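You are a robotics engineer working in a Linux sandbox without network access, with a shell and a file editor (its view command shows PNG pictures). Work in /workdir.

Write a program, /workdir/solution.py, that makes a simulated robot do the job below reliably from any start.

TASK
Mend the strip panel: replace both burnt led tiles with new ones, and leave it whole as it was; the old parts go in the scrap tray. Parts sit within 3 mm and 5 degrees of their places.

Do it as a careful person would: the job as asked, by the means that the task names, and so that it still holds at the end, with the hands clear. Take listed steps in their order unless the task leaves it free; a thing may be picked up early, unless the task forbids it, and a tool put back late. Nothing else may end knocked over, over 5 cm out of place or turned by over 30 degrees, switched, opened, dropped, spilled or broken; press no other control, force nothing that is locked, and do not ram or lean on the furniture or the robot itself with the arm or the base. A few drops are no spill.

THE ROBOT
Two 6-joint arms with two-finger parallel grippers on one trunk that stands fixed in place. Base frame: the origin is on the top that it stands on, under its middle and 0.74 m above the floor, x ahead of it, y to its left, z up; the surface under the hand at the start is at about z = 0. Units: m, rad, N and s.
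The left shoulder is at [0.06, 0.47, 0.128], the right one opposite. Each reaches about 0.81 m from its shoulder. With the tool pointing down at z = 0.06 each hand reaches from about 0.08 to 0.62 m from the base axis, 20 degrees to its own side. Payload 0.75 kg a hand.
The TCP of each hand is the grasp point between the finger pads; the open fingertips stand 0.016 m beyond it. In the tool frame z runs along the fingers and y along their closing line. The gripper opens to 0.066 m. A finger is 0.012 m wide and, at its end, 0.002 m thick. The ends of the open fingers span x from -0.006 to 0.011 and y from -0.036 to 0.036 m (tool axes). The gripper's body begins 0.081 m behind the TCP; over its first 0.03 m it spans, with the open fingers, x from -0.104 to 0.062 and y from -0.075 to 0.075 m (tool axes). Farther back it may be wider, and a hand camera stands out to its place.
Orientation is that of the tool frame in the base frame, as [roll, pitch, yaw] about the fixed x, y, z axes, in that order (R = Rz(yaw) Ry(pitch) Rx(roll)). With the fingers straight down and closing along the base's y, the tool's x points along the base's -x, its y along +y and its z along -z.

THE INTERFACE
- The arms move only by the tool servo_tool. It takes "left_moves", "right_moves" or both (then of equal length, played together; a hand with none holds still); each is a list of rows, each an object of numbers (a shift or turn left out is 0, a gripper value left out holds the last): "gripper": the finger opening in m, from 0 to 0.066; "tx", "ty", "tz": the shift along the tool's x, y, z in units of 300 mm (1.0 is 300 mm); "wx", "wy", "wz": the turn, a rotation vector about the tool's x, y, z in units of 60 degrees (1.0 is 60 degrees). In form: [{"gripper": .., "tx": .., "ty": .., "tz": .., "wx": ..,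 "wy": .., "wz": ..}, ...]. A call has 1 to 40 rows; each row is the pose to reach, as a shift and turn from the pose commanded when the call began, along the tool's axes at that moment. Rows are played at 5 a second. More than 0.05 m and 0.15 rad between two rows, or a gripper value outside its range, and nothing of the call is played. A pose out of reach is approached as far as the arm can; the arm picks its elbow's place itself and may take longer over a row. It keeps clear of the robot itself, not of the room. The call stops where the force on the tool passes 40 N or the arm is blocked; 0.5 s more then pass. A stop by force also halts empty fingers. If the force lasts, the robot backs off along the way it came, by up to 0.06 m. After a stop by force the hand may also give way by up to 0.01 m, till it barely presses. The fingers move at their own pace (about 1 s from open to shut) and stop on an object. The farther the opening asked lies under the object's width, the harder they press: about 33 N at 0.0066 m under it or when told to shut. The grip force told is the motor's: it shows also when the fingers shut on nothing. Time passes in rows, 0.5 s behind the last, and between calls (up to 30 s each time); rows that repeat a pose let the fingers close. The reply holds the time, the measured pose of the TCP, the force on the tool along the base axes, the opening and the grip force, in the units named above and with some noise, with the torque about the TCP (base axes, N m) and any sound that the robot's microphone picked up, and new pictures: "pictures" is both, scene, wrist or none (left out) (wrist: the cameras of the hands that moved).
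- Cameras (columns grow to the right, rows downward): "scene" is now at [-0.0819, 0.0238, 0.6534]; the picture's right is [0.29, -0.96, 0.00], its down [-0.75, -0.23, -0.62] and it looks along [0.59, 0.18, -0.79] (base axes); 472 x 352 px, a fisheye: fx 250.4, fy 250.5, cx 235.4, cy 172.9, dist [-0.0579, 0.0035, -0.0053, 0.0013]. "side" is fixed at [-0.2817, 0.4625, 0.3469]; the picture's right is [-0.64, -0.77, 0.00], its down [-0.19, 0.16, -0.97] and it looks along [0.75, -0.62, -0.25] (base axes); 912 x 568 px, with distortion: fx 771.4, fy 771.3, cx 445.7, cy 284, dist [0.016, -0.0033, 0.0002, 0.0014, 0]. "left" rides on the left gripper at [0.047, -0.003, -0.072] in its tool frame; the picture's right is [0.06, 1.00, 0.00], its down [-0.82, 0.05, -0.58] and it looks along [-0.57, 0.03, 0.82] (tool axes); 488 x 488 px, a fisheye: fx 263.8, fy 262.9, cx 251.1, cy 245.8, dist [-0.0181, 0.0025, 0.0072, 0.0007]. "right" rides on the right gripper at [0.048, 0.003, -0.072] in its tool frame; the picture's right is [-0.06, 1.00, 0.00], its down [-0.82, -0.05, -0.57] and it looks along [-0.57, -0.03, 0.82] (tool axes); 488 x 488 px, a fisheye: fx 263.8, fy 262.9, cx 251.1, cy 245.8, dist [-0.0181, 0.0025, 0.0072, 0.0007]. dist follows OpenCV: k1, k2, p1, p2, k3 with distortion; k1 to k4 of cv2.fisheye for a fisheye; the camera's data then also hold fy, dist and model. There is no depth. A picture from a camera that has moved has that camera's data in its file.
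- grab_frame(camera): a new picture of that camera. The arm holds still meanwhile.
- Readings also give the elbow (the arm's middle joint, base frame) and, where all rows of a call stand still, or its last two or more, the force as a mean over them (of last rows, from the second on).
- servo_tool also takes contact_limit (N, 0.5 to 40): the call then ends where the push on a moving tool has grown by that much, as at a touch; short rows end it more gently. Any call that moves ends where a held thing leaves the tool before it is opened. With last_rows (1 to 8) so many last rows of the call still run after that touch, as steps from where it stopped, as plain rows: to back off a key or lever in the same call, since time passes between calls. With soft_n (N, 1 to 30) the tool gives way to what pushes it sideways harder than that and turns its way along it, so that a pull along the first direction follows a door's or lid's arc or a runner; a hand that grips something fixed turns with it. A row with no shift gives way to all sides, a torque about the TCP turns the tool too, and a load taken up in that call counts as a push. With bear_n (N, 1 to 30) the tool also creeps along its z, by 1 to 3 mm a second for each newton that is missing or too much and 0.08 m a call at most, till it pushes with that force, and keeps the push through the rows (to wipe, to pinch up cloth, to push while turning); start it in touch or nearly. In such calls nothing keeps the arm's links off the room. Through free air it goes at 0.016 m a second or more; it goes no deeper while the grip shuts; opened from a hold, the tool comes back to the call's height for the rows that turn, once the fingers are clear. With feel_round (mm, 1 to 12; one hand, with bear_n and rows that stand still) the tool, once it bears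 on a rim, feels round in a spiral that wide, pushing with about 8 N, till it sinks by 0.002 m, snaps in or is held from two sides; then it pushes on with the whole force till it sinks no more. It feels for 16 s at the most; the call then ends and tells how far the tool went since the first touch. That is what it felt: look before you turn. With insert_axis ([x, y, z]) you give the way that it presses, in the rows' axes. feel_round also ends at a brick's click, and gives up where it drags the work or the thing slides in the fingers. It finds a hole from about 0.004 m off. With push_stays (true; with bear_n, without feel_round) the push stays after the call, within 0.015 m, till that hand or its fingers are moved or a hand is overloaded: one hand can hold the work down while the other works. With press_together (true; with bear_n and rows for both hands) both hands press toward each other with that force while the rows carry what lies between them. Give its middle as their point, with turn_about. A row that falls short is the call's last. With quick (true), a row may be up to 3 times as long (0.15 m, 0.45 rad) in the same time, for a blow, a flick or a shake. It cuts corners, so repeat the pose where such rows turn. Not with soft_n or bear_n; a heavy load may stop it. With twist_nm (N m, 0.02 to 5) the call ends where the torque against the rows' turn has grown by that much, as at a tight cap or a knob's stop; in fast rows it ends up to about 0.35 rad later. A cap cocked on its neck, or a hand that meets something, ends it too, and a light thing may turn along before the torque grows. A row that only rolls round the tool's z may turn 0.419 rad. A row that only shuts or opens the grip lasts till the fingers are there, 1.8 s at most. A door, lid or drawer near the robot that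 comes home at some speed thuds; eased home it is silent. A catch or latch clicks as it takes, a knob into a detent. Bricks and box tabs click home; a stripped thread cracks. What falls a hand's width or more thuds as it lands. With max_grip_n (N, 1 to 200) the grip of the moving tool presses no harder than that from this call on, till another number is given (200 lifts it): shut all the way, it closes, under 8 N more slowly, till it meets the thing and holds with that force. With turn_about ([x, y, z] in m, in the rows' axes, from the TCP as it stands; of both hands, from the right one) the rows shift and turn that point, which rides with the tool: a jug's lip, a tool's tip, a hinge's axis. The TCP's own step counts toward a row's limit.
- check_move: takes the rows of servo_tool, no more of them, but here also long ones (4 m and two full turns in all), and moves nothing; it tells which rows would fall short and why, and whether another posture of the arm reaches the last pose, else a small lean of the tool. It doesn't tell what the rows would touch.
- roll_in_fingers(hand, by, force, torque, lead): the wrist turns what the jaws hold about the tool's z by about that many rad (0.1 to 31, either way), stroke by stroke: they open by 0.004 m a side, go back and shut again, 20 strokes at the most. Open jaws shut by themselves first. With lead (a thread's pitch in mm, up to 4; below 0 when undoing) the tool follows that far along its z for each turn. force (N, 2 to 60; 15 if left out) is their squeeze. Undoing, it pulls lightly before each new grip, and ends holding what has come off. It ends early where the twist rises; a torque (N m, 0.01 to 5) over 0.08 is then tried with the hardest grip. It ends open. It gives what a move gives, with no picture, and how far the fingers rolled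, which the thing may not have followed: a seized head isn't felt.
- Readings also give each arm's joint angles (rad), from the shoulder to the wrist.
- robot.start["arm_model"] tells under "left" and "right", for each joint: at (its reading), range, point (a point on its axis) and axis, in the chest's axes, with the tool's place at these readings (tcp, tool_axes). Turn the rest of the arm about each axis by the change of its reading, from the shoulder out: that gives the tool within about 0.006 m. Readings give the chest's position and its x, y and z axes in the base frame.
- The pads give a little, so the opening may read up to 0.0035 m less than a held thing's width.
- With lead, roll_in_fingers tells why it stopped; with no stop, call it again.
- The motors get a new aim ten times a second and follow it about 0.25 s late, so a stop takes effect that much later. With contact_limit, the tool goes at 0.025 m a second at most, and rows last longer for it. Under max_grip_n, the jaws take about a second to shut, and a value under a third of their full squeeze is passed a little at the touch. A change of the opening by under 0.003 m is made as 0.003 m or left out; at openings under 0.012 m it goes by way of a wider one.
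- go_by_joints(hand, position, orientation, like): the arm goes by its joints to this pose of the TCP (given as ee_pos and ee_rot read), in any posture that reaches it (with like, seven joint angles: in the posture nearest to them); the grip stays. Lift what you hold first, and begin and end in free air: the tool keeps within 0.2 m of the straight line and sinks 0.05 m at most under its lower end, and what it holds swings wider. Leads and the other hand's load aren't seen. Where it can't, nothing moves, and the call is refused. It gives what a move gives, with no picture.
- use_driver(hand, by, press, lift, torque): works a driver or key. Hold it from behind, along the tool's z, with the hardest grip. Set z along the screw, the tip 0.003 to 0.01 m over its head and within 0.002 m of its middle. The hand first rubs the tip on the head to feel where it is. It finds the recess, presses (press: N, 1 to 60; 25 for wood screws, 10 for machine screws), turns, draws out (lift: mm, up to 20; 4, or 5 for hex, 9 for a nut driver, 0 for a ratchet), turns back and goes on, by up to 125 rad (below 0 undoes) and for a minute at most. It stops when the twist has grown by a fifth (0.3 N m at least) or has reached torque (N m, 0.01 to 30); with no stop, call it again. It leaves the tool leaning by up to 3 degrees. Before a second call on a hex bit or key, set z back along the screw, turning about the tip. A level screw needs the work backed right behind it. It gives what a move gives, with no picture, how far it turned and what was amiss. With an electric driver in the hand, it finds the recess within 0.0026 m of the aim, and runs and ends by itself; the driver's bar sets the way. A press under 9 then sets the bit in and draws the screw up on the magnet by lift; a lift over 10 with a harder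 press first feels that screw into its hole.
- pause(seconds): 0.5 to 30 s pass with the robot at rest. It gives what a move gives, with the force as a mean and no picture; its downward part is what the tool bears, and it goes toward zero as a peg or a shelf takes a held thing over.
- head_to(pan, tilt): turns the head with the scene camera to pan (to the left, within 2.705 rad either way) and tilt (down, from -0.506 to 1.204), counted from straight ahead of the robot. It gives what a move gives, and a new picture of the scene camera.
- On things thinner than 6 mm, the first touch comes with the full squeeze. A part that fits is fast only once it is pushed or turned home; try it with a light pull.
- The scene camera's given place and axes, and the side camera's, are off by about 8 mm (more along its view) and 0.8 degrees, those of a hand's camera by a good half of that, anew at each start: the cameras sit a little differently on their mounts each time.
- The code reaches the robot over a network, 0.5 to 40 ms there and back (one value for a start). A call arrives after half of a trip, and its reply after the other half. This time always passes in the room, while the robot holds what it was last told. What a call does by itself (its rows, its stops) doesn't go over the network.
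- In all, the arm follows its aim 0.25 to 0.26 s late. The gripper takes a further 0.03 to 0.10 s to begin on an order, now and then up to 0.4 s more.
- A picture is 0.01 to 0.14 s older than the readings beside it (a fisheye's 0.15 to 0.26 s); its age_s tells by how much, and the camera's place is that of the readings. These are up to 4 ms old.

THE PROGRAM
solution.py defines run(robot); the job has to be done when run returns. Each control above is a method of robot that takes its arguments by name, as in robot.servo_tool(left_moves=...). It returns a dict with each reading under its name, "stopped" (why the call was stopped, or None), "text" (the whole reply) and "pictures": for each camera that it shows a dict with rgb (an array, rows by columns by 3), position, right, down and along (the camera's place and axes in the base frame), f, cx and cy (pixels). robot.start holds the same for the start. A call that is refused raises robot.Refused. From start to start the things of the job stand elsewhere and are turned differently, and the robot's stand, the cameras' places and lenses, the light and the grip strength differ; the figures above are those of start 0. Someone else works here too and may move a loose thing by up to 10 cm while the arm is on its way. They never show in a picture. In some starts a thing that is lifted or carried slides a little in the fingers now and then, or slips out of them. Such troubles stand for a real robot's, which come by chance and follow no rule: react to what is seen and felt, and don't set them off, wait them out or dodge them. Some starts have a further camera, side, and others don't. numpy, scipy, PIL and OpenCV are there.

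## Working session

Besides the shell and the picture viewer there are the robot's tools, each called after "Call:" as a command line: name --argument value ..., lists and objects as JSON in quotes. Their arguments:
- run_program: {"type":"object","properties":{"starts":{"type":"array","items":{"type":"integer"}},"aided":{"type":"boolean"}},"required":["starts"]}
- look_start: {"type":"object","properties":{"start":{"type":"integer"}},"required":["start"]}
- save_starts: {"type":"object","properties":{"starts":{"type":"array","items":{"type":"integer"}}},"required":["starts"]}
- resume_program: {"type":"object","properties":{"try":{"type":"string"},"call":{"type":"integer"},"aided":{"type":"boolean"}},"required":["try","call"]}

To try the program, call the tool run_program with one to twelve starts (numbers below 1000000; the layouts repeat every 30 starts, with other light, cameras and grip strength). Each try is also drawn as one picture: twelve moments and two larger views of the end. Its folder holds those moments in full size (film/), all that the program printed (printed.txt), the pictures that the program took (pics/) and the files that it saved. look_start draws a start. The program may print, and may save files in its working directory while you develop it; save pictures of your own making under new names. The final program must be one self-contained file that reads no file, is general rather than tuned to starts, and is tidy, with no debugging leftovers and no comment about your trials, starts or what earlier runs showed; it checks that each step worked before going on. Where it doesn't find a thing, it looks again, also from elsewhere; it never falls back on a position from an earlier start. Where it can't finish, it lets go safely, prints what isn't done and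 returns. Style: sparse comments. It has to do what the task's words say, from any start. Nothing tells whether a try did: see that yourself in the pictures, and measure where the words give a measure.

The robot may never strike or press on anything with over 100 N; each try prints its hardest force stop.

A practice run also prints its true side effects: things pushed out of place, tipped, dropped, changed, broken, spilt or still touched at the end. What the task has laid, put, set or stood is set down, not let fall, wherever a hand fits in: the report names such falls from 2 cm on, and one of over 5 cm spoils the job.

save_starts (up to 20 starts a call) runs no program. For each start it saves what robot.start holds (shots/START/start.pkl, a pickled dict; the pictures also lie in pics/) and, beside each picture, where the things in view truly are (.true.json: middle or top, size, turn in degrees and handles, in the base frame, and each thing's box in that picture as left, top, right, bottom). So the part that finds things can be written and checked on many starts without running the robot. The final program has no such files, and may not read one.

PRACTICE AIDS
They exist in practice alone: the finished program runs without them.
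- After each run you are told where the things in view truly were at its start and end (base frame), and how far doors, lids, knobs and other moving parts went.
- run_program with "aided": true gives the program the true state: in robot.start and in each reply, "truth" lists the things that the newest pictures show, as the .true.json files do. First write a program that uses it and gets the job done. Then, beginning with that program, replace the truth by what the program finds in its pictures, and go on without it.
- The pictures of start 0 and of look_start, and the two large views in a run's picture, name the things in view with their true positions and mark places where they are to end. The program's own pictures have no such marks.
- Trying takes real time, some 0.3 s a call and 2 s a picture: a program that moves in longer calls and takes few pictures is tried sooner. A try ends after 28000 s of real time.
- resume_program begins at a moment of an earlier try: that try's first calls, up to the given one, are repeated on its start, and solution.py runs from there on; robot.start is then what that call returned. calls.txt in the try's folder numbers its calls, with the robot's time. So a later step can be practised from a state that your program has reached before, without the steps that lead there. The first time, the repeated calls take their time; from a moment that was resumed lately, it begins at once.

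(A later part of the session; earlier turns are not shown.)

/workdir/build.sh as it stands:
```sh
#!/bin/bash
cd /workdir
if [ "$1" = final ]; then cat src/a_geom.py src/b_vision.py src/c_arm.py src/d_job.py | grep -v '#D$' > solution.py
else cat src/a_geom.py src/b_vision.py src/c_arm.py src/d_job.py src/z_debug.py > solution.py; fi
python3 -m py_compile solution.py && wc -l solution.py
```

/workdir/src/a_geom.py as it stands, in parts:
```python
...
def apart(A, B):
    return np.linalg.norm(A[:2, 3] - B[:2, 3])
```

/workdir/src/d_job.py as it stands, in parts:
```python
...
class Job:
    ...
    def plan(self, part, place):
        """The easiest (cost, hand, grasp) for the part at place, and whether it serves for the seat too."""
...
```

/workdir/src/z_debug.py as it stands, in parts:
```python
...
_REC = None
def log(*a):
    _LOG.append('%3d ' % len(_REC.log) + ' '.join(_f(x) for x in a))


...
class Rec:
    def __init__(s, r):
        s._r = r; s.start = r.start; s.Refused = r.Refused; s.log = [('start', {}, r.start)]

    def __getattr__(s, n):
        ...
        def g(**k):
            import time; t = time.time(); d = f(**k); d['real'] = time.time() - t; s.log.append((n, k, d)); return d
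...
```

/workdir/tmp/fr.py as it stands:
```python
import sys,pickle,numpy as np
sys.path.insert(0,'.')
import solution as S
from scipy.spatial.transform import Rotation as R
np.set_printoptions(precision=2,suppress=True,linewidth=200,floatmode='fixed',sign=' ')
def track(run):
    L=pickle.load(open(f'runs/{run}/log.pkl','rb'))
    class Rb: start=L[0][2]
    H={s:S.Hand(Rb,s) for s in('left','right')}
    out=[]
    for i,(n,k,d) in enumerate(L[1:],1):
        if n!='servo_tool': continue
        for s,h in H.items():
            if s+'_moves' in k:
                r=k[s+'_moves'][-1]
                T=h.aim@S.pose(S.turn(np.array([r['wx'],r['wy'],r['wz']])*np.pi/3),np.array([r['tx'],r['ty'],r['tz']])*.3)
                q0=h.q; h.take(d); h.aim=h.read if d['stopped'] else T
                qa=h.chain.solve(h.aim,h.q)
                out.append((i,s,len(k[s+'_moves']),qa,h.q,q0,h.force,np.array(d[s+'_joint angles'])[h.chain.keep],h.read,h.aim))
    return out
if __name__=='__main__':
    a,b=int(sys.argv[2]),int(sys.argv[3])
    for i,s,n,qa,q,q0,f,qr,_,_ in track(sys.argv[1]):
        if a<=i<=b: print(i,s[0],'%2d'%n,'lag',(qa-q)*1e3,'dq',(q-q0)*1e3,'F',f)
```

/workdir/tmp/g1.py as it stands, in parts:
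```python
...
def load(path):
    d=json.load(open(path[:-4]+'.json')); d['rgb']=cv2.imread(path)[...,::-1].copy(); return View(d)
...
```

Call:
run_program --starts '[0,1,2,3]'

```text
start 0: the program ran to its end; ended at 112 s after 104 calls; force stops 0; side effects: none; picture: runs/015_start0/film.png
truly, at the start (base frame, m): led tile middle [0.31, 0.086, 0.044], turned -90.0 degrees; led tile middle [0.439, -0.013, 0.008], turned -6.0 degrees; led tile middle [0.31, 0.009, 0.044], turned -90.0 degrees; led tile middle [0.31, -0.029, 0.044], turned -90.0 degrees; led tile middle [0.31, -0.068, 0.044], turned -90.0 degrees; led tile middle [0.158, 0.007, 0.008], turned -18.0 degrees; louvred mask middle [0.31, 0.048, 0.046], turned -90.0 degrees; louvred mask middle [0.31, -0.068, 0.046], turned -90.0 degrees; burnt led tile middle [0.31, 0.048, 0.044], turned -90.0 degrees; burnt led tile middle [0.31, -0.106, 0.044], turned -90.0 degrees; scrap tray inside top [0.33, -0.285, 0.004], turned -90.0 degrees; scrap tray middle [0.33, -0.285, 0.013], turned -90.0 degrees; leaflet middle [0.623, 0.054, 0.133], turned -85.0 degrees; blue driver middle [0.36, 0.475, 0.01], turned -89.0 degrees; short green bar middle [0.265, 0.475, 0.009], turned -2.0 degrees
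truly, at the end (base frame, m): led tile middle [0.31, 0.086, 0.044], turned -90.0 degrees; led tile middle [0.439, -0.013, 0.008], turned -6.0 degrees; led tile middle [0.31, 0.009, 0.044], turned -90.0 degrees; led tile middle [0.31, -0.029, 0.044], turned -90.0 degrees; led tile middle [0.31, -0.068, 0.044], turned -90.0 degrees; led tile middle [0.158, 0.007, 0.008], turned -18.0 degrees; louvred mask middle [0.31, 0.048, 0.046], turned -90.0 degrees; louvred mask middle [0.19, -0.12, 0.01], turned -90.0 degrees; burnt led tile middle [0.31, 0.048, 0.044], turned -90.0 degrees; burnt led tile middle [0.331, -0.258, 0.012], turned -90.0 degrees; scrap tray inside top [0.331, -0.285, 0.004], turned -90.0 degrees; short green bar middle [0.265, 0.475, 0.009], turned -2.0 degrees; long green bar middle [0.265, 0.525, 0.009], turned -94.0 degrees; blue driver middle [0.36, 0.475, 0.01], turned -89.0 degrees; long green bar middle [0.362, 0.525, 0.009], turned -88.0 degrees; short green bar middle [0.265, 0.575, 0.009], turned -4.0 degrees
CRASH ^^^^^^^^^^^^^^^^^^^^^^^^^^^^^^^^^^^^^^^^^^^^^^^^^^^^^^^
  File "solution.py", line 778, in <lambda>
    found.sort(key=lambda f: (f[0] < 0.8 * found[0][0], self.plan(part, f[1])[0] + 5 * apart(f[1], part.seat)))
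                                           ~~~~~^^^
IndexError: list index out of range

UNFINISHED [] real 254 s

start 1: the program ran to its end; ended at 109 s after 100 calls; force stops 0; side effects: none; picture: runs/015_start1/film.png
truly, at the start (base frame, m): led tile middle [0.31, 0.086, 0.044], turned -90.0 degrees; led tile middle [0.278, 0.251, 0.008], turned 147.0 degrees; led tile middle [0.31, 0.009, 0.044], turned -90.0 degrees; led tile middle [0.31, -0.029, 0.044], turned -90.0 degrees; led tile middle [0.31, -0.068, 0.044], turned -90.0 degrees; led tile middle [0.412, 0.014, 0.008], turned 42.0 degrees; louvred mask middle [0.31, 0.048, 0.046], turned -90.0 degrees; louvred mask middle [0.31, -0.068, 0.046], turned -90.0 degrees; burnt led tile middle [0.31, 0.048, 0.044], turned -90.0 degrees; burnt led tile middle [0.31, -0.106, 0.044], turned -90.0 degrees; scrap tray inside top [0.33, -0.285, 0.004], turned -90.0 degrees; scrap tray middle [0.33, -0.285, 0.013], turned -90.0 degrees; leaflet middle [0.565, 0.124, 0.133], turned -87.0 degrees; blue driver middle [0.36, 0.475, 0.01], turned -89.0 degrees
truly, at the end (base frame, m): led tile middle [0.31, 0.086, 0.044], turned -90.0 degrees; led tile middle [0.278, 0.251, 0.008], turned 147.0 degrees; led tile middle [0.31, 0.009, 0.044], turned -90.0 degrees; led tile middle [0.31, -0.029, 0.044], turned -90.0 degrees; led tile middle [0.31, -0.068, 0.044], turned -90.0 degrees; led tile middle [0.412, 0.014, 0.008], turned 42.0 degrees; louvred mask middle [0.31, 0.048, 0.046], turned -90.0 degrees; louvred mask middle [0.196, -0.07, 0.01], turned -90.0 degrees; burnt led tile middle [0.31, 0.048, 0.044], turned -90.0 degrees; burnt led tile middle [0.331, -0.258, 0.012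], turned -90.0 degrees; scrap tray inside top [0.33, -0.285, 0.004], turned -90.0 degrees; short green bar middle [0.265, 0.475, 0.009], turned -2.0 degrees; long green bar middle [0.265, 0.525, 0.009], turned -94.0 degrees; blue driver middle [0.36, 0.475, 0.01], turned -89.0 degrees; short green bar middle [0.265, 0.575, 0.009], turned -4.0 degrees; long green bar middle [0.362, 0.525, 0.009], turned -88.0 degrees
CRASH ^^^^^^^^^^^^^^^^^^^^^^^^^^^^^^^^^^^^^^^^^^^^^^^^^^^^^^^
  File "solution.py", line 778, in <lambda>
    found.sort(key=lambda f: (f[0] < 0.8 * found[0][0], self.plan(part, f[1])[0] + 5 * apart(f[1], part.seat)))
                                           ~~~~~^^^
IndexError: list index out of range

UNFINISHED [] real 250 s

start 2: the program ran to its end; ended at 108 s after 97 calls; force stops 0; side effects: none; picture: runs/015_start2/film.png
truly, at the start (base frame, m): led tile middle [0.31, 0.086, 0.044], turned -90.0 degrees; led tile middle [0.403, 0.244, 0.008], turned 27.0 degrees; led tile middle [0.31, 0.009, 0.044], turned -90.0 degrees; led tile middle [0.31, -0.029, 0.044], turned -90.0 degrees; led tile middle [0.31, -0.068, 0.044], turned -90.0 degrees; led tile middle [0.388, -0.101, 0.008], turned 10.0 degrees; louvred mask middle [0.31, 0.048, 0.046], turned -90.0 degrees; louvred mask middle [0.31, -0.068, 0.046], turned -90.0 degrees; burnt led tile middle [0.31, 0.048, 0.044], turned -90.0 degrees; burnt led tile middle [0.31, -0.106, 0.044], turned -90.0 degrees; scrap tray inside top [0.33, -0.285, 0.004], turned -90.0 degrees; scrap tray middle [0.33, -0.285, 0.013], turned -90.0 degrees; leaflet middle [0.567, -0.113, 0.133], turned -77.0 degrees; blue driver middle [0.36, 0.475, 0.01], turned -89.0 degrees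; short green bar middle [0.265, 0.475, 0.009], turned -2.0 degrees
truly, at the end (base frame, m): led tile middle [0.31, 0.086, 0.044], turned -90.0 degrees; led tile middle [0.403, 0.244, 0.008], turned 27.0 degrees; led tile middle [0.31, 0.009, 0.044], turned -90.0 degrees; led tile middle [0.31, -0.029, 0.044], turned -90.0 degrees; led tile middle [0.31, -0.068, 0.044], turned -90.0 degrees; led tile middle [0.388, -0.101, 0.008], turned 10.0 degrees; louvred mask middle [0.31, 0.048, 0.046], turned -90.0 degrees; louvred mask middle [0.192, -0.072, 0.01], turned -90.0 degrees; burnt led tile middle [0.31, 0.048, 0.044], turned -90.0 degrees; burnt led tile middle [0.329, -0.258, 0.012], turned -90.0 degrees; scrap tray inside top [0.33, -0.285, 0.004], turned -90.0 degrees; short green bar middle [0.265, 0.475, 0.009], turned -2.0 degrees; long green bar middle [0.265, 0.525, 0.009], turned -94.0 degrees; blue driver middle [0.36, 0.475, 0.01], turned -89.0 degrees; long green bar middle [0.362, 0.525, 0.009], turned -88.0 degrees; short green bar middle [0.265, 0.575, 0.009], turned -4.0 degrees
CRASH ^^^^^^^^^^^^^^^^^^^^^^^^^^^^^^^^^^^^^^^^^^^^^^^^^^^^^^^
  File "solution.py", line 778, in <lambda>
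    found.sort(key=lambda f: (f[0] < 0.8 * found[0][0], self.plan(part, f[1])[0] + 5 * apart(f[1], part.seat)))
                                           ~~~~~^^^
IndexError: list index out of range

UNFINISHED [] real 246 s

start 3: the program ran to its end; ended at 108 s after 97 calls; force stops 0; side effects: none; picture: runs/015_start3/film.png
truly, at the start (base frame, m): led tile middle [0.31, 0.036, 0.044], turned -90.0 degrees; led tile middle [0.392, 0.075, 0.008], turned -153.0 degrees; led tile middle [0.31, -0.041, 0.044], turned -90.0 degrees; led tile middle [0.31, -0.079, 0.044], turned -90.0 degrees; led tile middle [0.31, -0.118, 0.044], turned -90.0 degrees; led tile middle [0.152, 0.231, 0.008], turned -34.0 degrees; louvred mask middle [0.31, -0.002, 0.046], turned -90.0 degrees; louvred mask middle [0.31, -0.118, 0.046], turned -90.0 degrees; burnt led tile middle [0.31, -0.002, 0.044], turned -90.0 degrees; burnt led tile middle [0.31, -0.156, 0.044], turned -90.0 degrees; scrap tray inside top [0.33, -0.335, 0.004], turned -90.0 degrees; scrap tray middle [0.33, -0.335, 0.013], turned -90.0 degrees; leaflet middle [0.57, -0.062, 0.133], turned -89.0 degrees; blue driver middle [0.36, 0.425, 0.01], turned -89.0 degrees; short green bar middle [0.265, 0.425, 0.009], turned -2.0 degrees
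truly, at the end (base frame, m): led tile middle [0.31, 0.036, 0.044], turned -90.0 degrees; led tile middle [0.392, 0.075, 0.008], turned -153.0 degrees; led tile middle [0.31, -0.041, 0.044], turned -90.0 degrees; led tile middle [0.31, -0.079, 0.044], turned -90.0 degrees; led tile middle [0.31, -0.118, 0.044], turned -90.0 degrees; led tile middle [0.152, 0.231, 0.008], turned -34.0 degrees; louvred mask middle [0.31, -0.002, 0.046], turned -90.0 degrees; louvred mask middle [0.192, -0.121, 0.01], turned -90.0 degrees; burnt led tile middle [0.31, -0.002, 0.044], turned -90.0 degrees; burnt led tile middle [0.331, -0.307, 0.012], turned -90.0 degrees; scrap tray inside top [0.33, -0.335, 0.004], turned -90.0 degrees; long green bar middle [0.265, 0.475, 0.009], turned -94.0 degrees; short green bar middle [0.265, 0.425, 0.009], turned -2.0 degrees; short green bar middle [0.265, 0.525, 0.009], turned -4.0 degrees; long green bar middle [0.265, 0.575, 0.009], turned -89.0 degrees; long green bar middle [0.362, 0.475, 0.009], turned -88.0 degrees
CRASH ^^^^^^^^^^^^^^^^^^^^^^^^^^^^^^^^^^^^^^^^^^^^^^^^^^^^^^^
  File "solution.py", line 778, in <lambda>
    found.sort(key=lambda f: (f[0] < 0.8 * found[0][0], self.plan(part, f[1])[0] + 5 * apart(f[1], part.seat)))
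                                           ~~~~~^^^
IndexError: list index out of range

UNFINISHED [] real 240 s
```

```bash
cd /workdir; python3 - <<'E'
s=open('src/d_job.py').read()
s=s.replace('''        found.sort(key=lambda f: (f[0] < 0.8 * found[0][0], self.plan(part, f[1])[0] + 5 * apart(f[1], part.seat)))
        yield from (T for _, T in found)
''','''        for _, T in sorted(found, key=lambda f: (f[0] < 0.8 * found[0][0], self.plan(part, f[1])[0] + 5 * apart(f[1], part.seat))):
            yield T
''')
open('src/d_job.py','w').write(s)
E
./build.sh; head -12 runs/015_start0/calls.txt | cut -c1-150; tail -3 runs/015_start0/calls.txt | cut -c1-150; grep -v "  dn" runs/015_start0/log.txt | cut -c1-140 | head -40; cat tmp/t2.py | head -30
```

```text
1039 solution.py
1 2.8 s servo_tool
2 6.1 s servo_tool
3 7.3 s head_to
4 10.2 s pause
5 10.2 s grab_frame
6 14.5 s servo_tool
7 15.5 s pause
8 15.5 s grab_frame
9 16.8 s servo_tool
10 17.8 s pause
11 17.8 s grab_frame
12 22.0 s servo_tool
102 106.7 s grab_frame
103 110.8 s servo_tool
104 111.8 s head_to
  4 panel [0.318 -0.003 0.054] 0.347
  9 mount [6.3 4.7 -5.4|0.0 0.0 -0.1]
  9 sight left [-11.5 -9.6 3.1|-0.8 1.6 -0.5] [30 63 64 64 53 64]
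 12 sight left [-0.3 -0.3 -0.2|-0.1 -0.1 -0.0] [37 64 64 64 53 64]
 12 bias [-0.7 -0.2 0.1 -1.7 -0.2 -0.1] [-2.0 2.0 -2.0]
 18 mount [-3.5 3.1 1.5|0.0 0.1 0.0]
 18 sight right [-21.2 2.0 6.1|3.7 4.5 -1.5] [51 64 64 64 53 64]
 21 sight right [0.6 0.7 0.3|0.2 -0.1 -0.1] [51 64 64 64 53 46]
 21 bias [1.2 0.1 0.1 -5.7 0.6 -0.1] [7.0 13.0 0.0]
 21 marks [22.0 0.0 0.0 0.0 19.0 0.0]
 21 STEP mask off 0
 21 plan 0.000 0.000 right right
 24 sight right [-0.1 -0.2 -0.1|0.0 0.0 0.1] [51 64 64 64 53 60]
 27 sight right [0.5 0.2 -0.1|0.0 -0.1 -0.1] [51 64 64 64 53 43]
 37 seize 0.043
 42    >> heard: pop
 43 pulled 5 [2.1 3.1 -5.0]
 44 spot 1.005 [0.2 -0.11 0.018] 0.347
 50 lower [-0.3 0.8 -0.2|-0.1 0.2 0.1] 2 [0.0 -2.6 16.4]
 60 STEP scrap 0
 60 plan 0.000 0.000 right right
 63 sight right [-0.7 -0.2 0.2|-0.1 0.2 0.0] [51 64 64 64 50 30]
 66 sight right [0.0 -0.2 0.1|0.0 -0.1 0.0] [53 64 64 64 34 8]
 76 seize 0.036
 79    >> heard: pop
 81 pulled 4 [2.2 5.8 -4.3]
 85 tray 0.646 [0.339 -0.277 0.026] 0.257
 91 lower [0.8 0.8 -0.1|-0.1 0.2 -0.2] 2 [-2.8 -2.7 14.4]
101 tray 0.788 [0.339 -0.275 0.026] 0.257
103 spy tile 52 21.800 [-1.8 -1.6 -0.0|0.5 -0.3 -0.1]
103 STEP tile 0
105 loose [0.767 0.442 -0.005] [0.706 0.162 0.015] [0.574 0.192 -0.08] [0.572 0.195 -0.145] [0.508 0.362 0.525] [0.469 0.265 0.525]
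Traceback (most recent call last):
  File "solution.py", line 1033, in run
    _run(_REC)
    ~~~~^^^^^^
  File "solution.py", line 987, in run
    Job(robot).mend()
    ~~~~~~~~~~~~~~~^^
  File "solution.py", line 979, in mend
import pickle,glob,json,time,numpy as np
exec(open('solution.py').read())
class Replay:
    def __init__(s,path): s.log=pickle.load(open(path,'rb')); s.start=s.log[0][2]; s.i=0; s.Refused=RuntimeError
    def __getattr__(s,n):
        def g(**k):
            s.i+=1
            if s.i>=len(s.log): raise EOFError
            assert s.log[s.i][0]==n,(s.i,n,s.log[s.i][0]); return s.log[s.i][2]
        return g
tops=[]
_init=TopView.__init__
def init(self,view,frame,half,res):
    _init(self,view,frame,half,res); self.rgb=view.flat(frame,half,res); tops.append(self)
TopView.__init__=init
_REC=Rec(Replay('runs/009_start0/log.pkl')); t=time.time()
try: Job(_REC).mend()
except Exception as e: print(repr(e))
print('cpu',time.time()-t)
top=[t for t in tops if t.res==2*MM][0]
a=np.hstack([top.rgb.clip(0,255).astype(np.uint8),np.dstack([top.red*255,top.dark*255,0*top.red]).astype(np.uint8)])
cv2.imwrite('tmp/m.png',cv2.resize(a,None,fx=3,fy=3,interpolation=cv2.INTER_NEAREST)[...,::-1])
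print(top.red.sum(1).max()*2)
```

```bash
cd /workdir; python3 - <<'E'
s=open('src/z_debug.py').read()
s=s.replace('''        s._r = r; s.start = r.start; s.Refused = r.Refused; s.log = [('start', {}, r.start)]
''','''        s._r = r; s.start = r.start; s.Refused = r.Refused; s.old = []
        if r.start['time_s'] > 0:
            import pickle
            name, n = open('/workdir/tmp/resume.txt').read().split()
            s.old = pickle.load(open('/workdir/runs/%s/log.pkl' % name, 'rb'))[:int(n) + 1]
            s.start = s.old[0][2]
        s.log = [('start', {}, s.start)]
''')
s=s.replace('''        def g(**k):
''','''        def g(**k):
            if len(s.log) < len(s.old):
                s.log.append(s.old[len(s.log)]); assert s.log[-1][0] == n, (len(s.log), n); return s.log[-1][2]
''')
s=s.replace("'%3d ' % len(_REC.log)","'%3d ' % (len(_REC.log) - 1)")
open('src/z_debug.py','w').write(s)
E
./build.sh; python3 - <<'E'
import sys; sys.path.insert(0,'/workdir/tmp'); import os; os.chdir('/workdir')
from fr import *
for i,s,n,qa,q,q0,f,qr,rd,aim in track('015_start0'):
    if 45<=i<=60 or 86<=i<=99: print(i,n,rd[:3,3]*1e3,aim[2,3]*1e3//1,f)
E
```

```text
1047 solution.py
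45 6 [ 188.20 -113.10   36.40] 31.0 [ 0.70  0.40  1.10]
46 1 [ 187.30 -113.60   31.70] 26.0 [ 0.10  0.60  1.60]
47 1 [ 187.60 -112.90   27.00] 21.0 [ 0.80 -0.40  1.50]
48 1 [ 187.50 -113.50   22.80] 16.0 [ 0.50 -1.00  5.00]
49 1 [ 187.30 -113.30   21.70] 12.0 [ 0.00 -2.60 16.40]
50 1 [ 187.30 -113.30   21.80] 16.0 [ 0.60  0.00  7.50]
51 1 [ 187.30 -113.30   21.80] 18.0 [ 1.60  1.00  3.90]
52 1 [ 187.20 -113.40   21.80] 19.0 [ 0.50  1.40  2.70]
53 1 [ 187.00 -113.60   21.90] 20.0 [ 1.80  2.60  2.50]
54 1 [ 186.90 -114.20   22.10] 21.0 [ 0.60  0.40  3.20]
55 1 [ 186.50 -114.70   22.40] 22.0 [ 0.30  1.60  1.60]
56 1 [ 186.30 -115.40   22.50] 23.0 [ 0.40  2.30  1.50]
57 1 [ 185.70 -116.30   22.70] 24.0 [ 0.90  2.30  0.60]
58 3 [ 185.40 -116.70   22.70] 24.0 [ 0.78  1.23 -0.69]
59 6 [ 183.10 -120.10   56.90] 64.0 [ 0.90  1.00 -2.60]
60 8 [ 304.80 -102.50  119.60] 119.0 [-2.54 -3.58 -0.72]
86 6 [ 330.50 -249.20   39.80] 35.0 [-1.10  0.70  1.20]
87 1 [ 329.40 -250.10   35.00] 30.0 [ 0.00  0.40  0.80]
88 1 [ 328.70 -250.80   29.60] 25.0 [-0.10  0.10  2.80]
89 1 [ 328.90 -251.50   26.00] 20.0 [-1.50 -0.20  5.70]
90 1 [ 329.80 -250.90   25.80] 16.0 [-2.80 -2.70 14.40]
91 1 [ 329.90 -250.80   25.80] 19.0 [-0.70 -0.40  7.10]
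92 1 [ 329.70 -251.10   25.90] 21.0 [ 0.10  1.10  4.10]
93 1 [ 329.20 -251.70   25.70] 22.0 [ 0.30  0.90  2.30]
94 1 [ 328.90 -252.00   25.80] 23.0 [ 0.50  0.20  2.20]
95 1 [ 328.30 -252.20   26.10] 24.0 [ 0.30  1.20  1.30]
96 3 [ 327.70 -252.80   26.20] 24.0 [ 0.13  0.78  0.51]
97 5 [ 323.80 -255.10   58.40] 64.0 [ 0.50  0.80 -1.90]
98 2 [ 321.30 -255.40   94.20] 98.0 [ 0.10  0.90 -2.30]
```

Call:
run_program --starts '[0,1,2,3]'

```text
start 0: the program ran to its end; ended at 720 s after 710 calls; force stops 2, the hardest at 42 N; side effects: none; picture: runs/016_start0/film.png
truly, at the start (base frame, m): led tile middle [0.31, 0.086, 0.044], turned -90.0 degrees; led tile middle [0.439, -0.013, 0.008], turned -6.0 degrees; led tile middle [0.31, 0.009, 0.044], turned -90.0 degrees; led tile middle [0.31, -0.029, 0.044], turned -90.0 degrees; led tile middle [0.31, -0.068, 0.044], turned -90.0 degrees; led tile middle [0.158, 0.007, 0.008], turned -18.0 degrees; louvred mask middle [0.31, 0.048, 0.046], turned -90.0 degrees; louvred mask middle [0.31, -0.068, 0.046], turned -90.0 degrees; burnt led tile middle [0.31, 0.048, 0.044], turned -90.0 degrees; burnt led tile middle [0.31, -0.106, 0.044], turned -90.0 degrees; scrap tray inside top [0.33, -0.285, 0.004], turned -90.0 degrees; scrap tray middle [0.33, -0.285, 0.013], turned -90.0 degrees; leaflet middle [0.623, 0.054, 0.133], turned -85.0 degrees; blue driver middle [0.36, 0.475, 0.01], turned -89.0 degrees; short green bar middle [0.265, 0.475, 0.009], turned -2.0 degrees
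truly, at the end (base frame, m): led tile middle [0.31, 0.086, 0.044], turned -90.0 degrees; led tile middle [0.31, 0.048, 0.044], turned 90.0 degrees; led tile middle [0.31, 0.009, 0.044], turned -90.0 degrees; led tile middle [0.31, -0.029, 0.045], turned -90.0 degrees; led tile middle [0.31, -0.068, 0.044], turned -90.0 degrees; led tile middle [0.31, -0.106, 0.044], turned 90.0 degrees; louvred mask middle [0.31, 0.048, 0.046], turned -90.0 degrees; louvred mask middle [0.31, -0.068, 0.047], turned -90.0 degrees; burnt led tile middle [0.329, -0.315, 0.012], turned -90.0 degrees; burnt led tile middle [0.329, -0.26, 0.012], turned -90.0 degrees; scrap tray inside top [0.33, -0.285, 0.004], turned -90.0 degrees; short green bar middle [0.265, 0.475, 0.009], turned -2.0 degrees; long green bar middle [0.265, 0.525, 0.009], turned -94.0 degrees; blue driver middle [0.36, 0.475, 0.01], turned -89.0 degrees; short green bar middle [0.265, 0.575, 0.009], turned -4.0 degrees; long green bar middle [0.362, 0.525, 0.009], turned -88.0 degrees
DONE ['145 fit the part does not snap in', '209 fit the part does not snap in', '284 fit the plug is crosswise to its socket', '566 fit the plug is crosswise to its socket'] real 2020 s

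start 1: the program ran to its end; ended at 514 s after 494 calls; force stops 0; side effects: none; picture: runs/016_start1/film.png
truly, at the start (base frame, m): led tile middle [0.31, 0.086, 0.044], turned -90.0 degrees; led tile middle [0.278, 0.251, 0.008], turned 147.0 degrees; led tile middle [0.31, 0.009, 0.044], turned -90.0 degrees; led tile middle [0.31, -0.029, 0.044], turned -90.0 degrees; led tile middle [0.31, -0.068, 0.044], turned -90.0 degrees; led tile middle [0.412, 0.014, 0.008], turned 42.0 degrees; louvred mask middle [0.31, 0.048, 0.046], turned -90.0 degrees; louvred mask middle [0.31, -0.068, 0.046], turned -90.0 degrees; burnt led tile middle [0.31, 0.048, 0.044], turned -90.0 degrees; burnt led tile middle [0.31, -0.106, 0.044], turned -90.0 degrees; scrap tray inside top [0.33, -0.285, 0.004], turned -90.0 degrees; scrap tray middle [0.33, -0.285, 0.013], turned -90.0 degrees; leaflet middle [0.565, 0.124, 0.133], turned -87.0 degrees; blue driver middle [0.36, 0.475, 0.01], turned -89.0 degrees
truly, at the end (base frame, m): led tile middle [0.31, 0.086, 0.044], turned -90.0 degrees; led tile middle [0.31, -0.106, 0.044], turned -90.0 degrees; led tile middle [0.31, 0.009, 0.044], turned -90.0 degrees; led tile middle [0.31, -0.029, 0.044], turned -90.0 degrees; led tile middle [0.31, -0.068, 0.044], turned -90.0 degrees; led tile middle [0.31, 0.048, 0.044], turned 90.0 degrees; louvred mask middle [0.31, 0.048, 0.046], turned -90.0 degrees; louvred mask middle [0.31, -0.068, 0.046], turned -90.0 degrees; burnt led tile middle [0.329, -0.314, 0.012], turned -90.0 degrees; burnt led tile middle [0.328, -0.256, 0.012], turned -90.0 degrees; scrap tray inside top [0.33, -0.285, 0.004], turned -90.0 degrees; short green bar middle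 [0.265, 0.475, 0.009], turned -2.0 degrees; long green bar middle [0.265, 0.525, 0.009], turned -94.0 degrees; blue driver middle [0.36, 0.475, 0.01], turned -89.0 degrees; short green bar middle [0.265, 0.575, 0.009], turned -4.0 degrees; long green bar middle [0.362, 0.525, 0.009], turned -88.0 degrees
DONE ['208 fit the plug is crosswise to its socket'] real 1381 s

start 2: the program ran to its end; ended at 470 s after 459 calls; force stops 0; side effects: none; picture: runs/016_start2/film.png
truly, at the start (base frame, m): led tile middle [0.31, 0.086, 0.044], turned -90.0 degrees; led tile middle [0.403, 0.244, 0.008], turned 27.0 degrees; led tile middle [0.31, 0.009, 0.044], turned -90.0 degrees; led tile middle [0.31, -0.029, 0.044], turned -90.0 degrees; led tile middle [0.31, -0.068, 0.044], turned -90.0 degrees; led tile middle [0.388, -0.101, 0.008], turned 10.0 degrees; louvred mask middle [0.31, 0.048, 0.046], turned -90.0 degrees; louvred mask middle [0.31, -0.068, 0.046], turned -90.0 degrees; burnt led tile middle [0.31, 0.048, 0.044], turned -90.0 degrees; burnt led tile middle [0.31, -0.106, 0.044], turned -90.0 degrees; scrap tray inside top [0.33, -0.285, 0.004], turned -90.0 degrees; scrap tray middle [0.33, -0.285, 0.013], turned -90.0 degrees; leaflet middle [0.567, -0.113, 0.133], turned -77.0 degrees; blue driver middle [0.36, 0.475, 0.01], turned -89.0 degrees; short green bar middle [0.265, 0.475, 0.009], turned -2.0 degrees
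truly, at the end (base frame, m): led tile middle [0.31, 0.086, 0.044], turned -90.0 degrees; led tile middle [0.31, 0.048, 0.044], turned 90.0 degrees; led tile middle [0.31, 0.009, 0.044], turned -90.0 degrees; led tile middle [0.31, -0.029, 0.044], turned -90.0 degrees; led tile middle [0.31, -0.068, 0.044], turned -90.0 degrees; led tile middle [0.31, -0.106, 0.044], turned -90.0 degrees; louvred mask middle [0.31, 0.048, 0.046], turned -90.0 degrees; louvred mask middle [0.31, -0.068, 0.046], turned -90.0 degrees; burnt led tile middle [0.329, -0.315, 0.012], turned -90.0 degrees; burnt led tile middle [0.328, -0.259, 0.012], turned -90.0 degrees; scrap tray inside top [0.33, -0.285, 0.004], turned -90.0 degrees; short green bar middle [0.265, 0.475, 0.009], turned -2.0 degrees; long green bar middle [0.265, 0.525, 0.009], turned -94.0 degrees; blue driver middle [0.36, 0.475, 0.01], turned -89.0 degrees; long green bar middle [0.362, 0.525, 0.009], turned -88.0 degrees; short green bar middle [0.265, 0.575, 0.009], turned -4.0 degrees
DONE ['350 fit the plug is crosswise to its socket'] real 1246 s

start 3: the program ran to its end; ended at 875 s after 876 calls; force stops 0; side effects: none; picture: runs/016_start3/film.png
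truly, at the start (base frame, m): led tile middle [0.31, 0.036, 0.044], turned -90.0 degrees; led tile middle [0.392, 0.075, 0.008], turned -153.0 degrees; led tile middle [0.31, -0.041, 0.044], turned -90.0 degrees; led tile middle [0.31, -0.079, 0.044], turned -90.0 degrees; led tile middle [0.31, -0.118, 0.044], turned -90.0 degrees; led tile middle [0.152, 0.231, 0.008], turned -34.0 degrees; louvred mask middle [0.31, -0.002, 0.046], turned -90.0 degrees; louvred mask middle [0.31, -0.118, 0.046], turned -90.0 degrees; burnt led tile middle [0.31, -0.002, 0.044], turned -90.0 degrees; burnt led tile middle [0.31, -0.156, 0.044], turned -90.0 degrees; scrap tray inside top [0.33, -0.335, 0.004], turned -90.0 degrees; scrap tray middle [0.33, -0.335, 0.013], turned -90.0 degrees; leaflet middle [0.57, -0.062, 0.133], turned -89.0 degrees; blue driver middle [0.36, 0.425, 0.01], turned -89.0 degrees; short green bar middle [0.265, 0.425, 0.009], turned -2.0 degrees
truly, at the end (base frame, m): led tile middle [0.31, 0.036, 0.044], turned -90.0 degrees; led tile middle [0.31, -0.002, 0.044], turned 90.0 degrees; led tile middle [0.31, -0.041, 0.044], turned -90.0 degrees; led tile middle [0.31, -0.079, 0.044], turned -90.0 degrees; led tile middle [0.31, -0.118, 0.044], turned -90.0 degrees; led tile middle [0.31, -0.156, 0.044], turned -90.0 degrees; louvred mask middle [0.31, -0.002, 0.046], turned -90.0 degrees; louvred mask middle [0.31, -0.118, 0.046], turned -90.0 degrees; burnt led tile middle [0.327, -0.365, 0.012], turned -90.0 degrees; burnt led tile middle [0.33, -0.31, 0.012], turned -90.0 degrees; scrap tray inside top [0.33, -0.335, 0.004], turned -90.0 degrees; long green bar middle [0.265, 0.475, 0.009], turned -94.0 degrees; short green bar middle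 [0.265, 0.425, 0.009], turned -2.0 degrees; short green bar middle [0.265, 0.525, 0.009], turned -4.0 degrees; long green bar middle [0.265, 0.575, 0.009], turned -89.0 degrees; long green bar middle [0.362, 0.475, 0.009], turned -88.0 degrees
DONE ['189 fit the plug is crosswise to its socket', '554 fit the part does not go in', '678 fit the part does not go in', '810 fit the part does not go in'] real 2461 s
```

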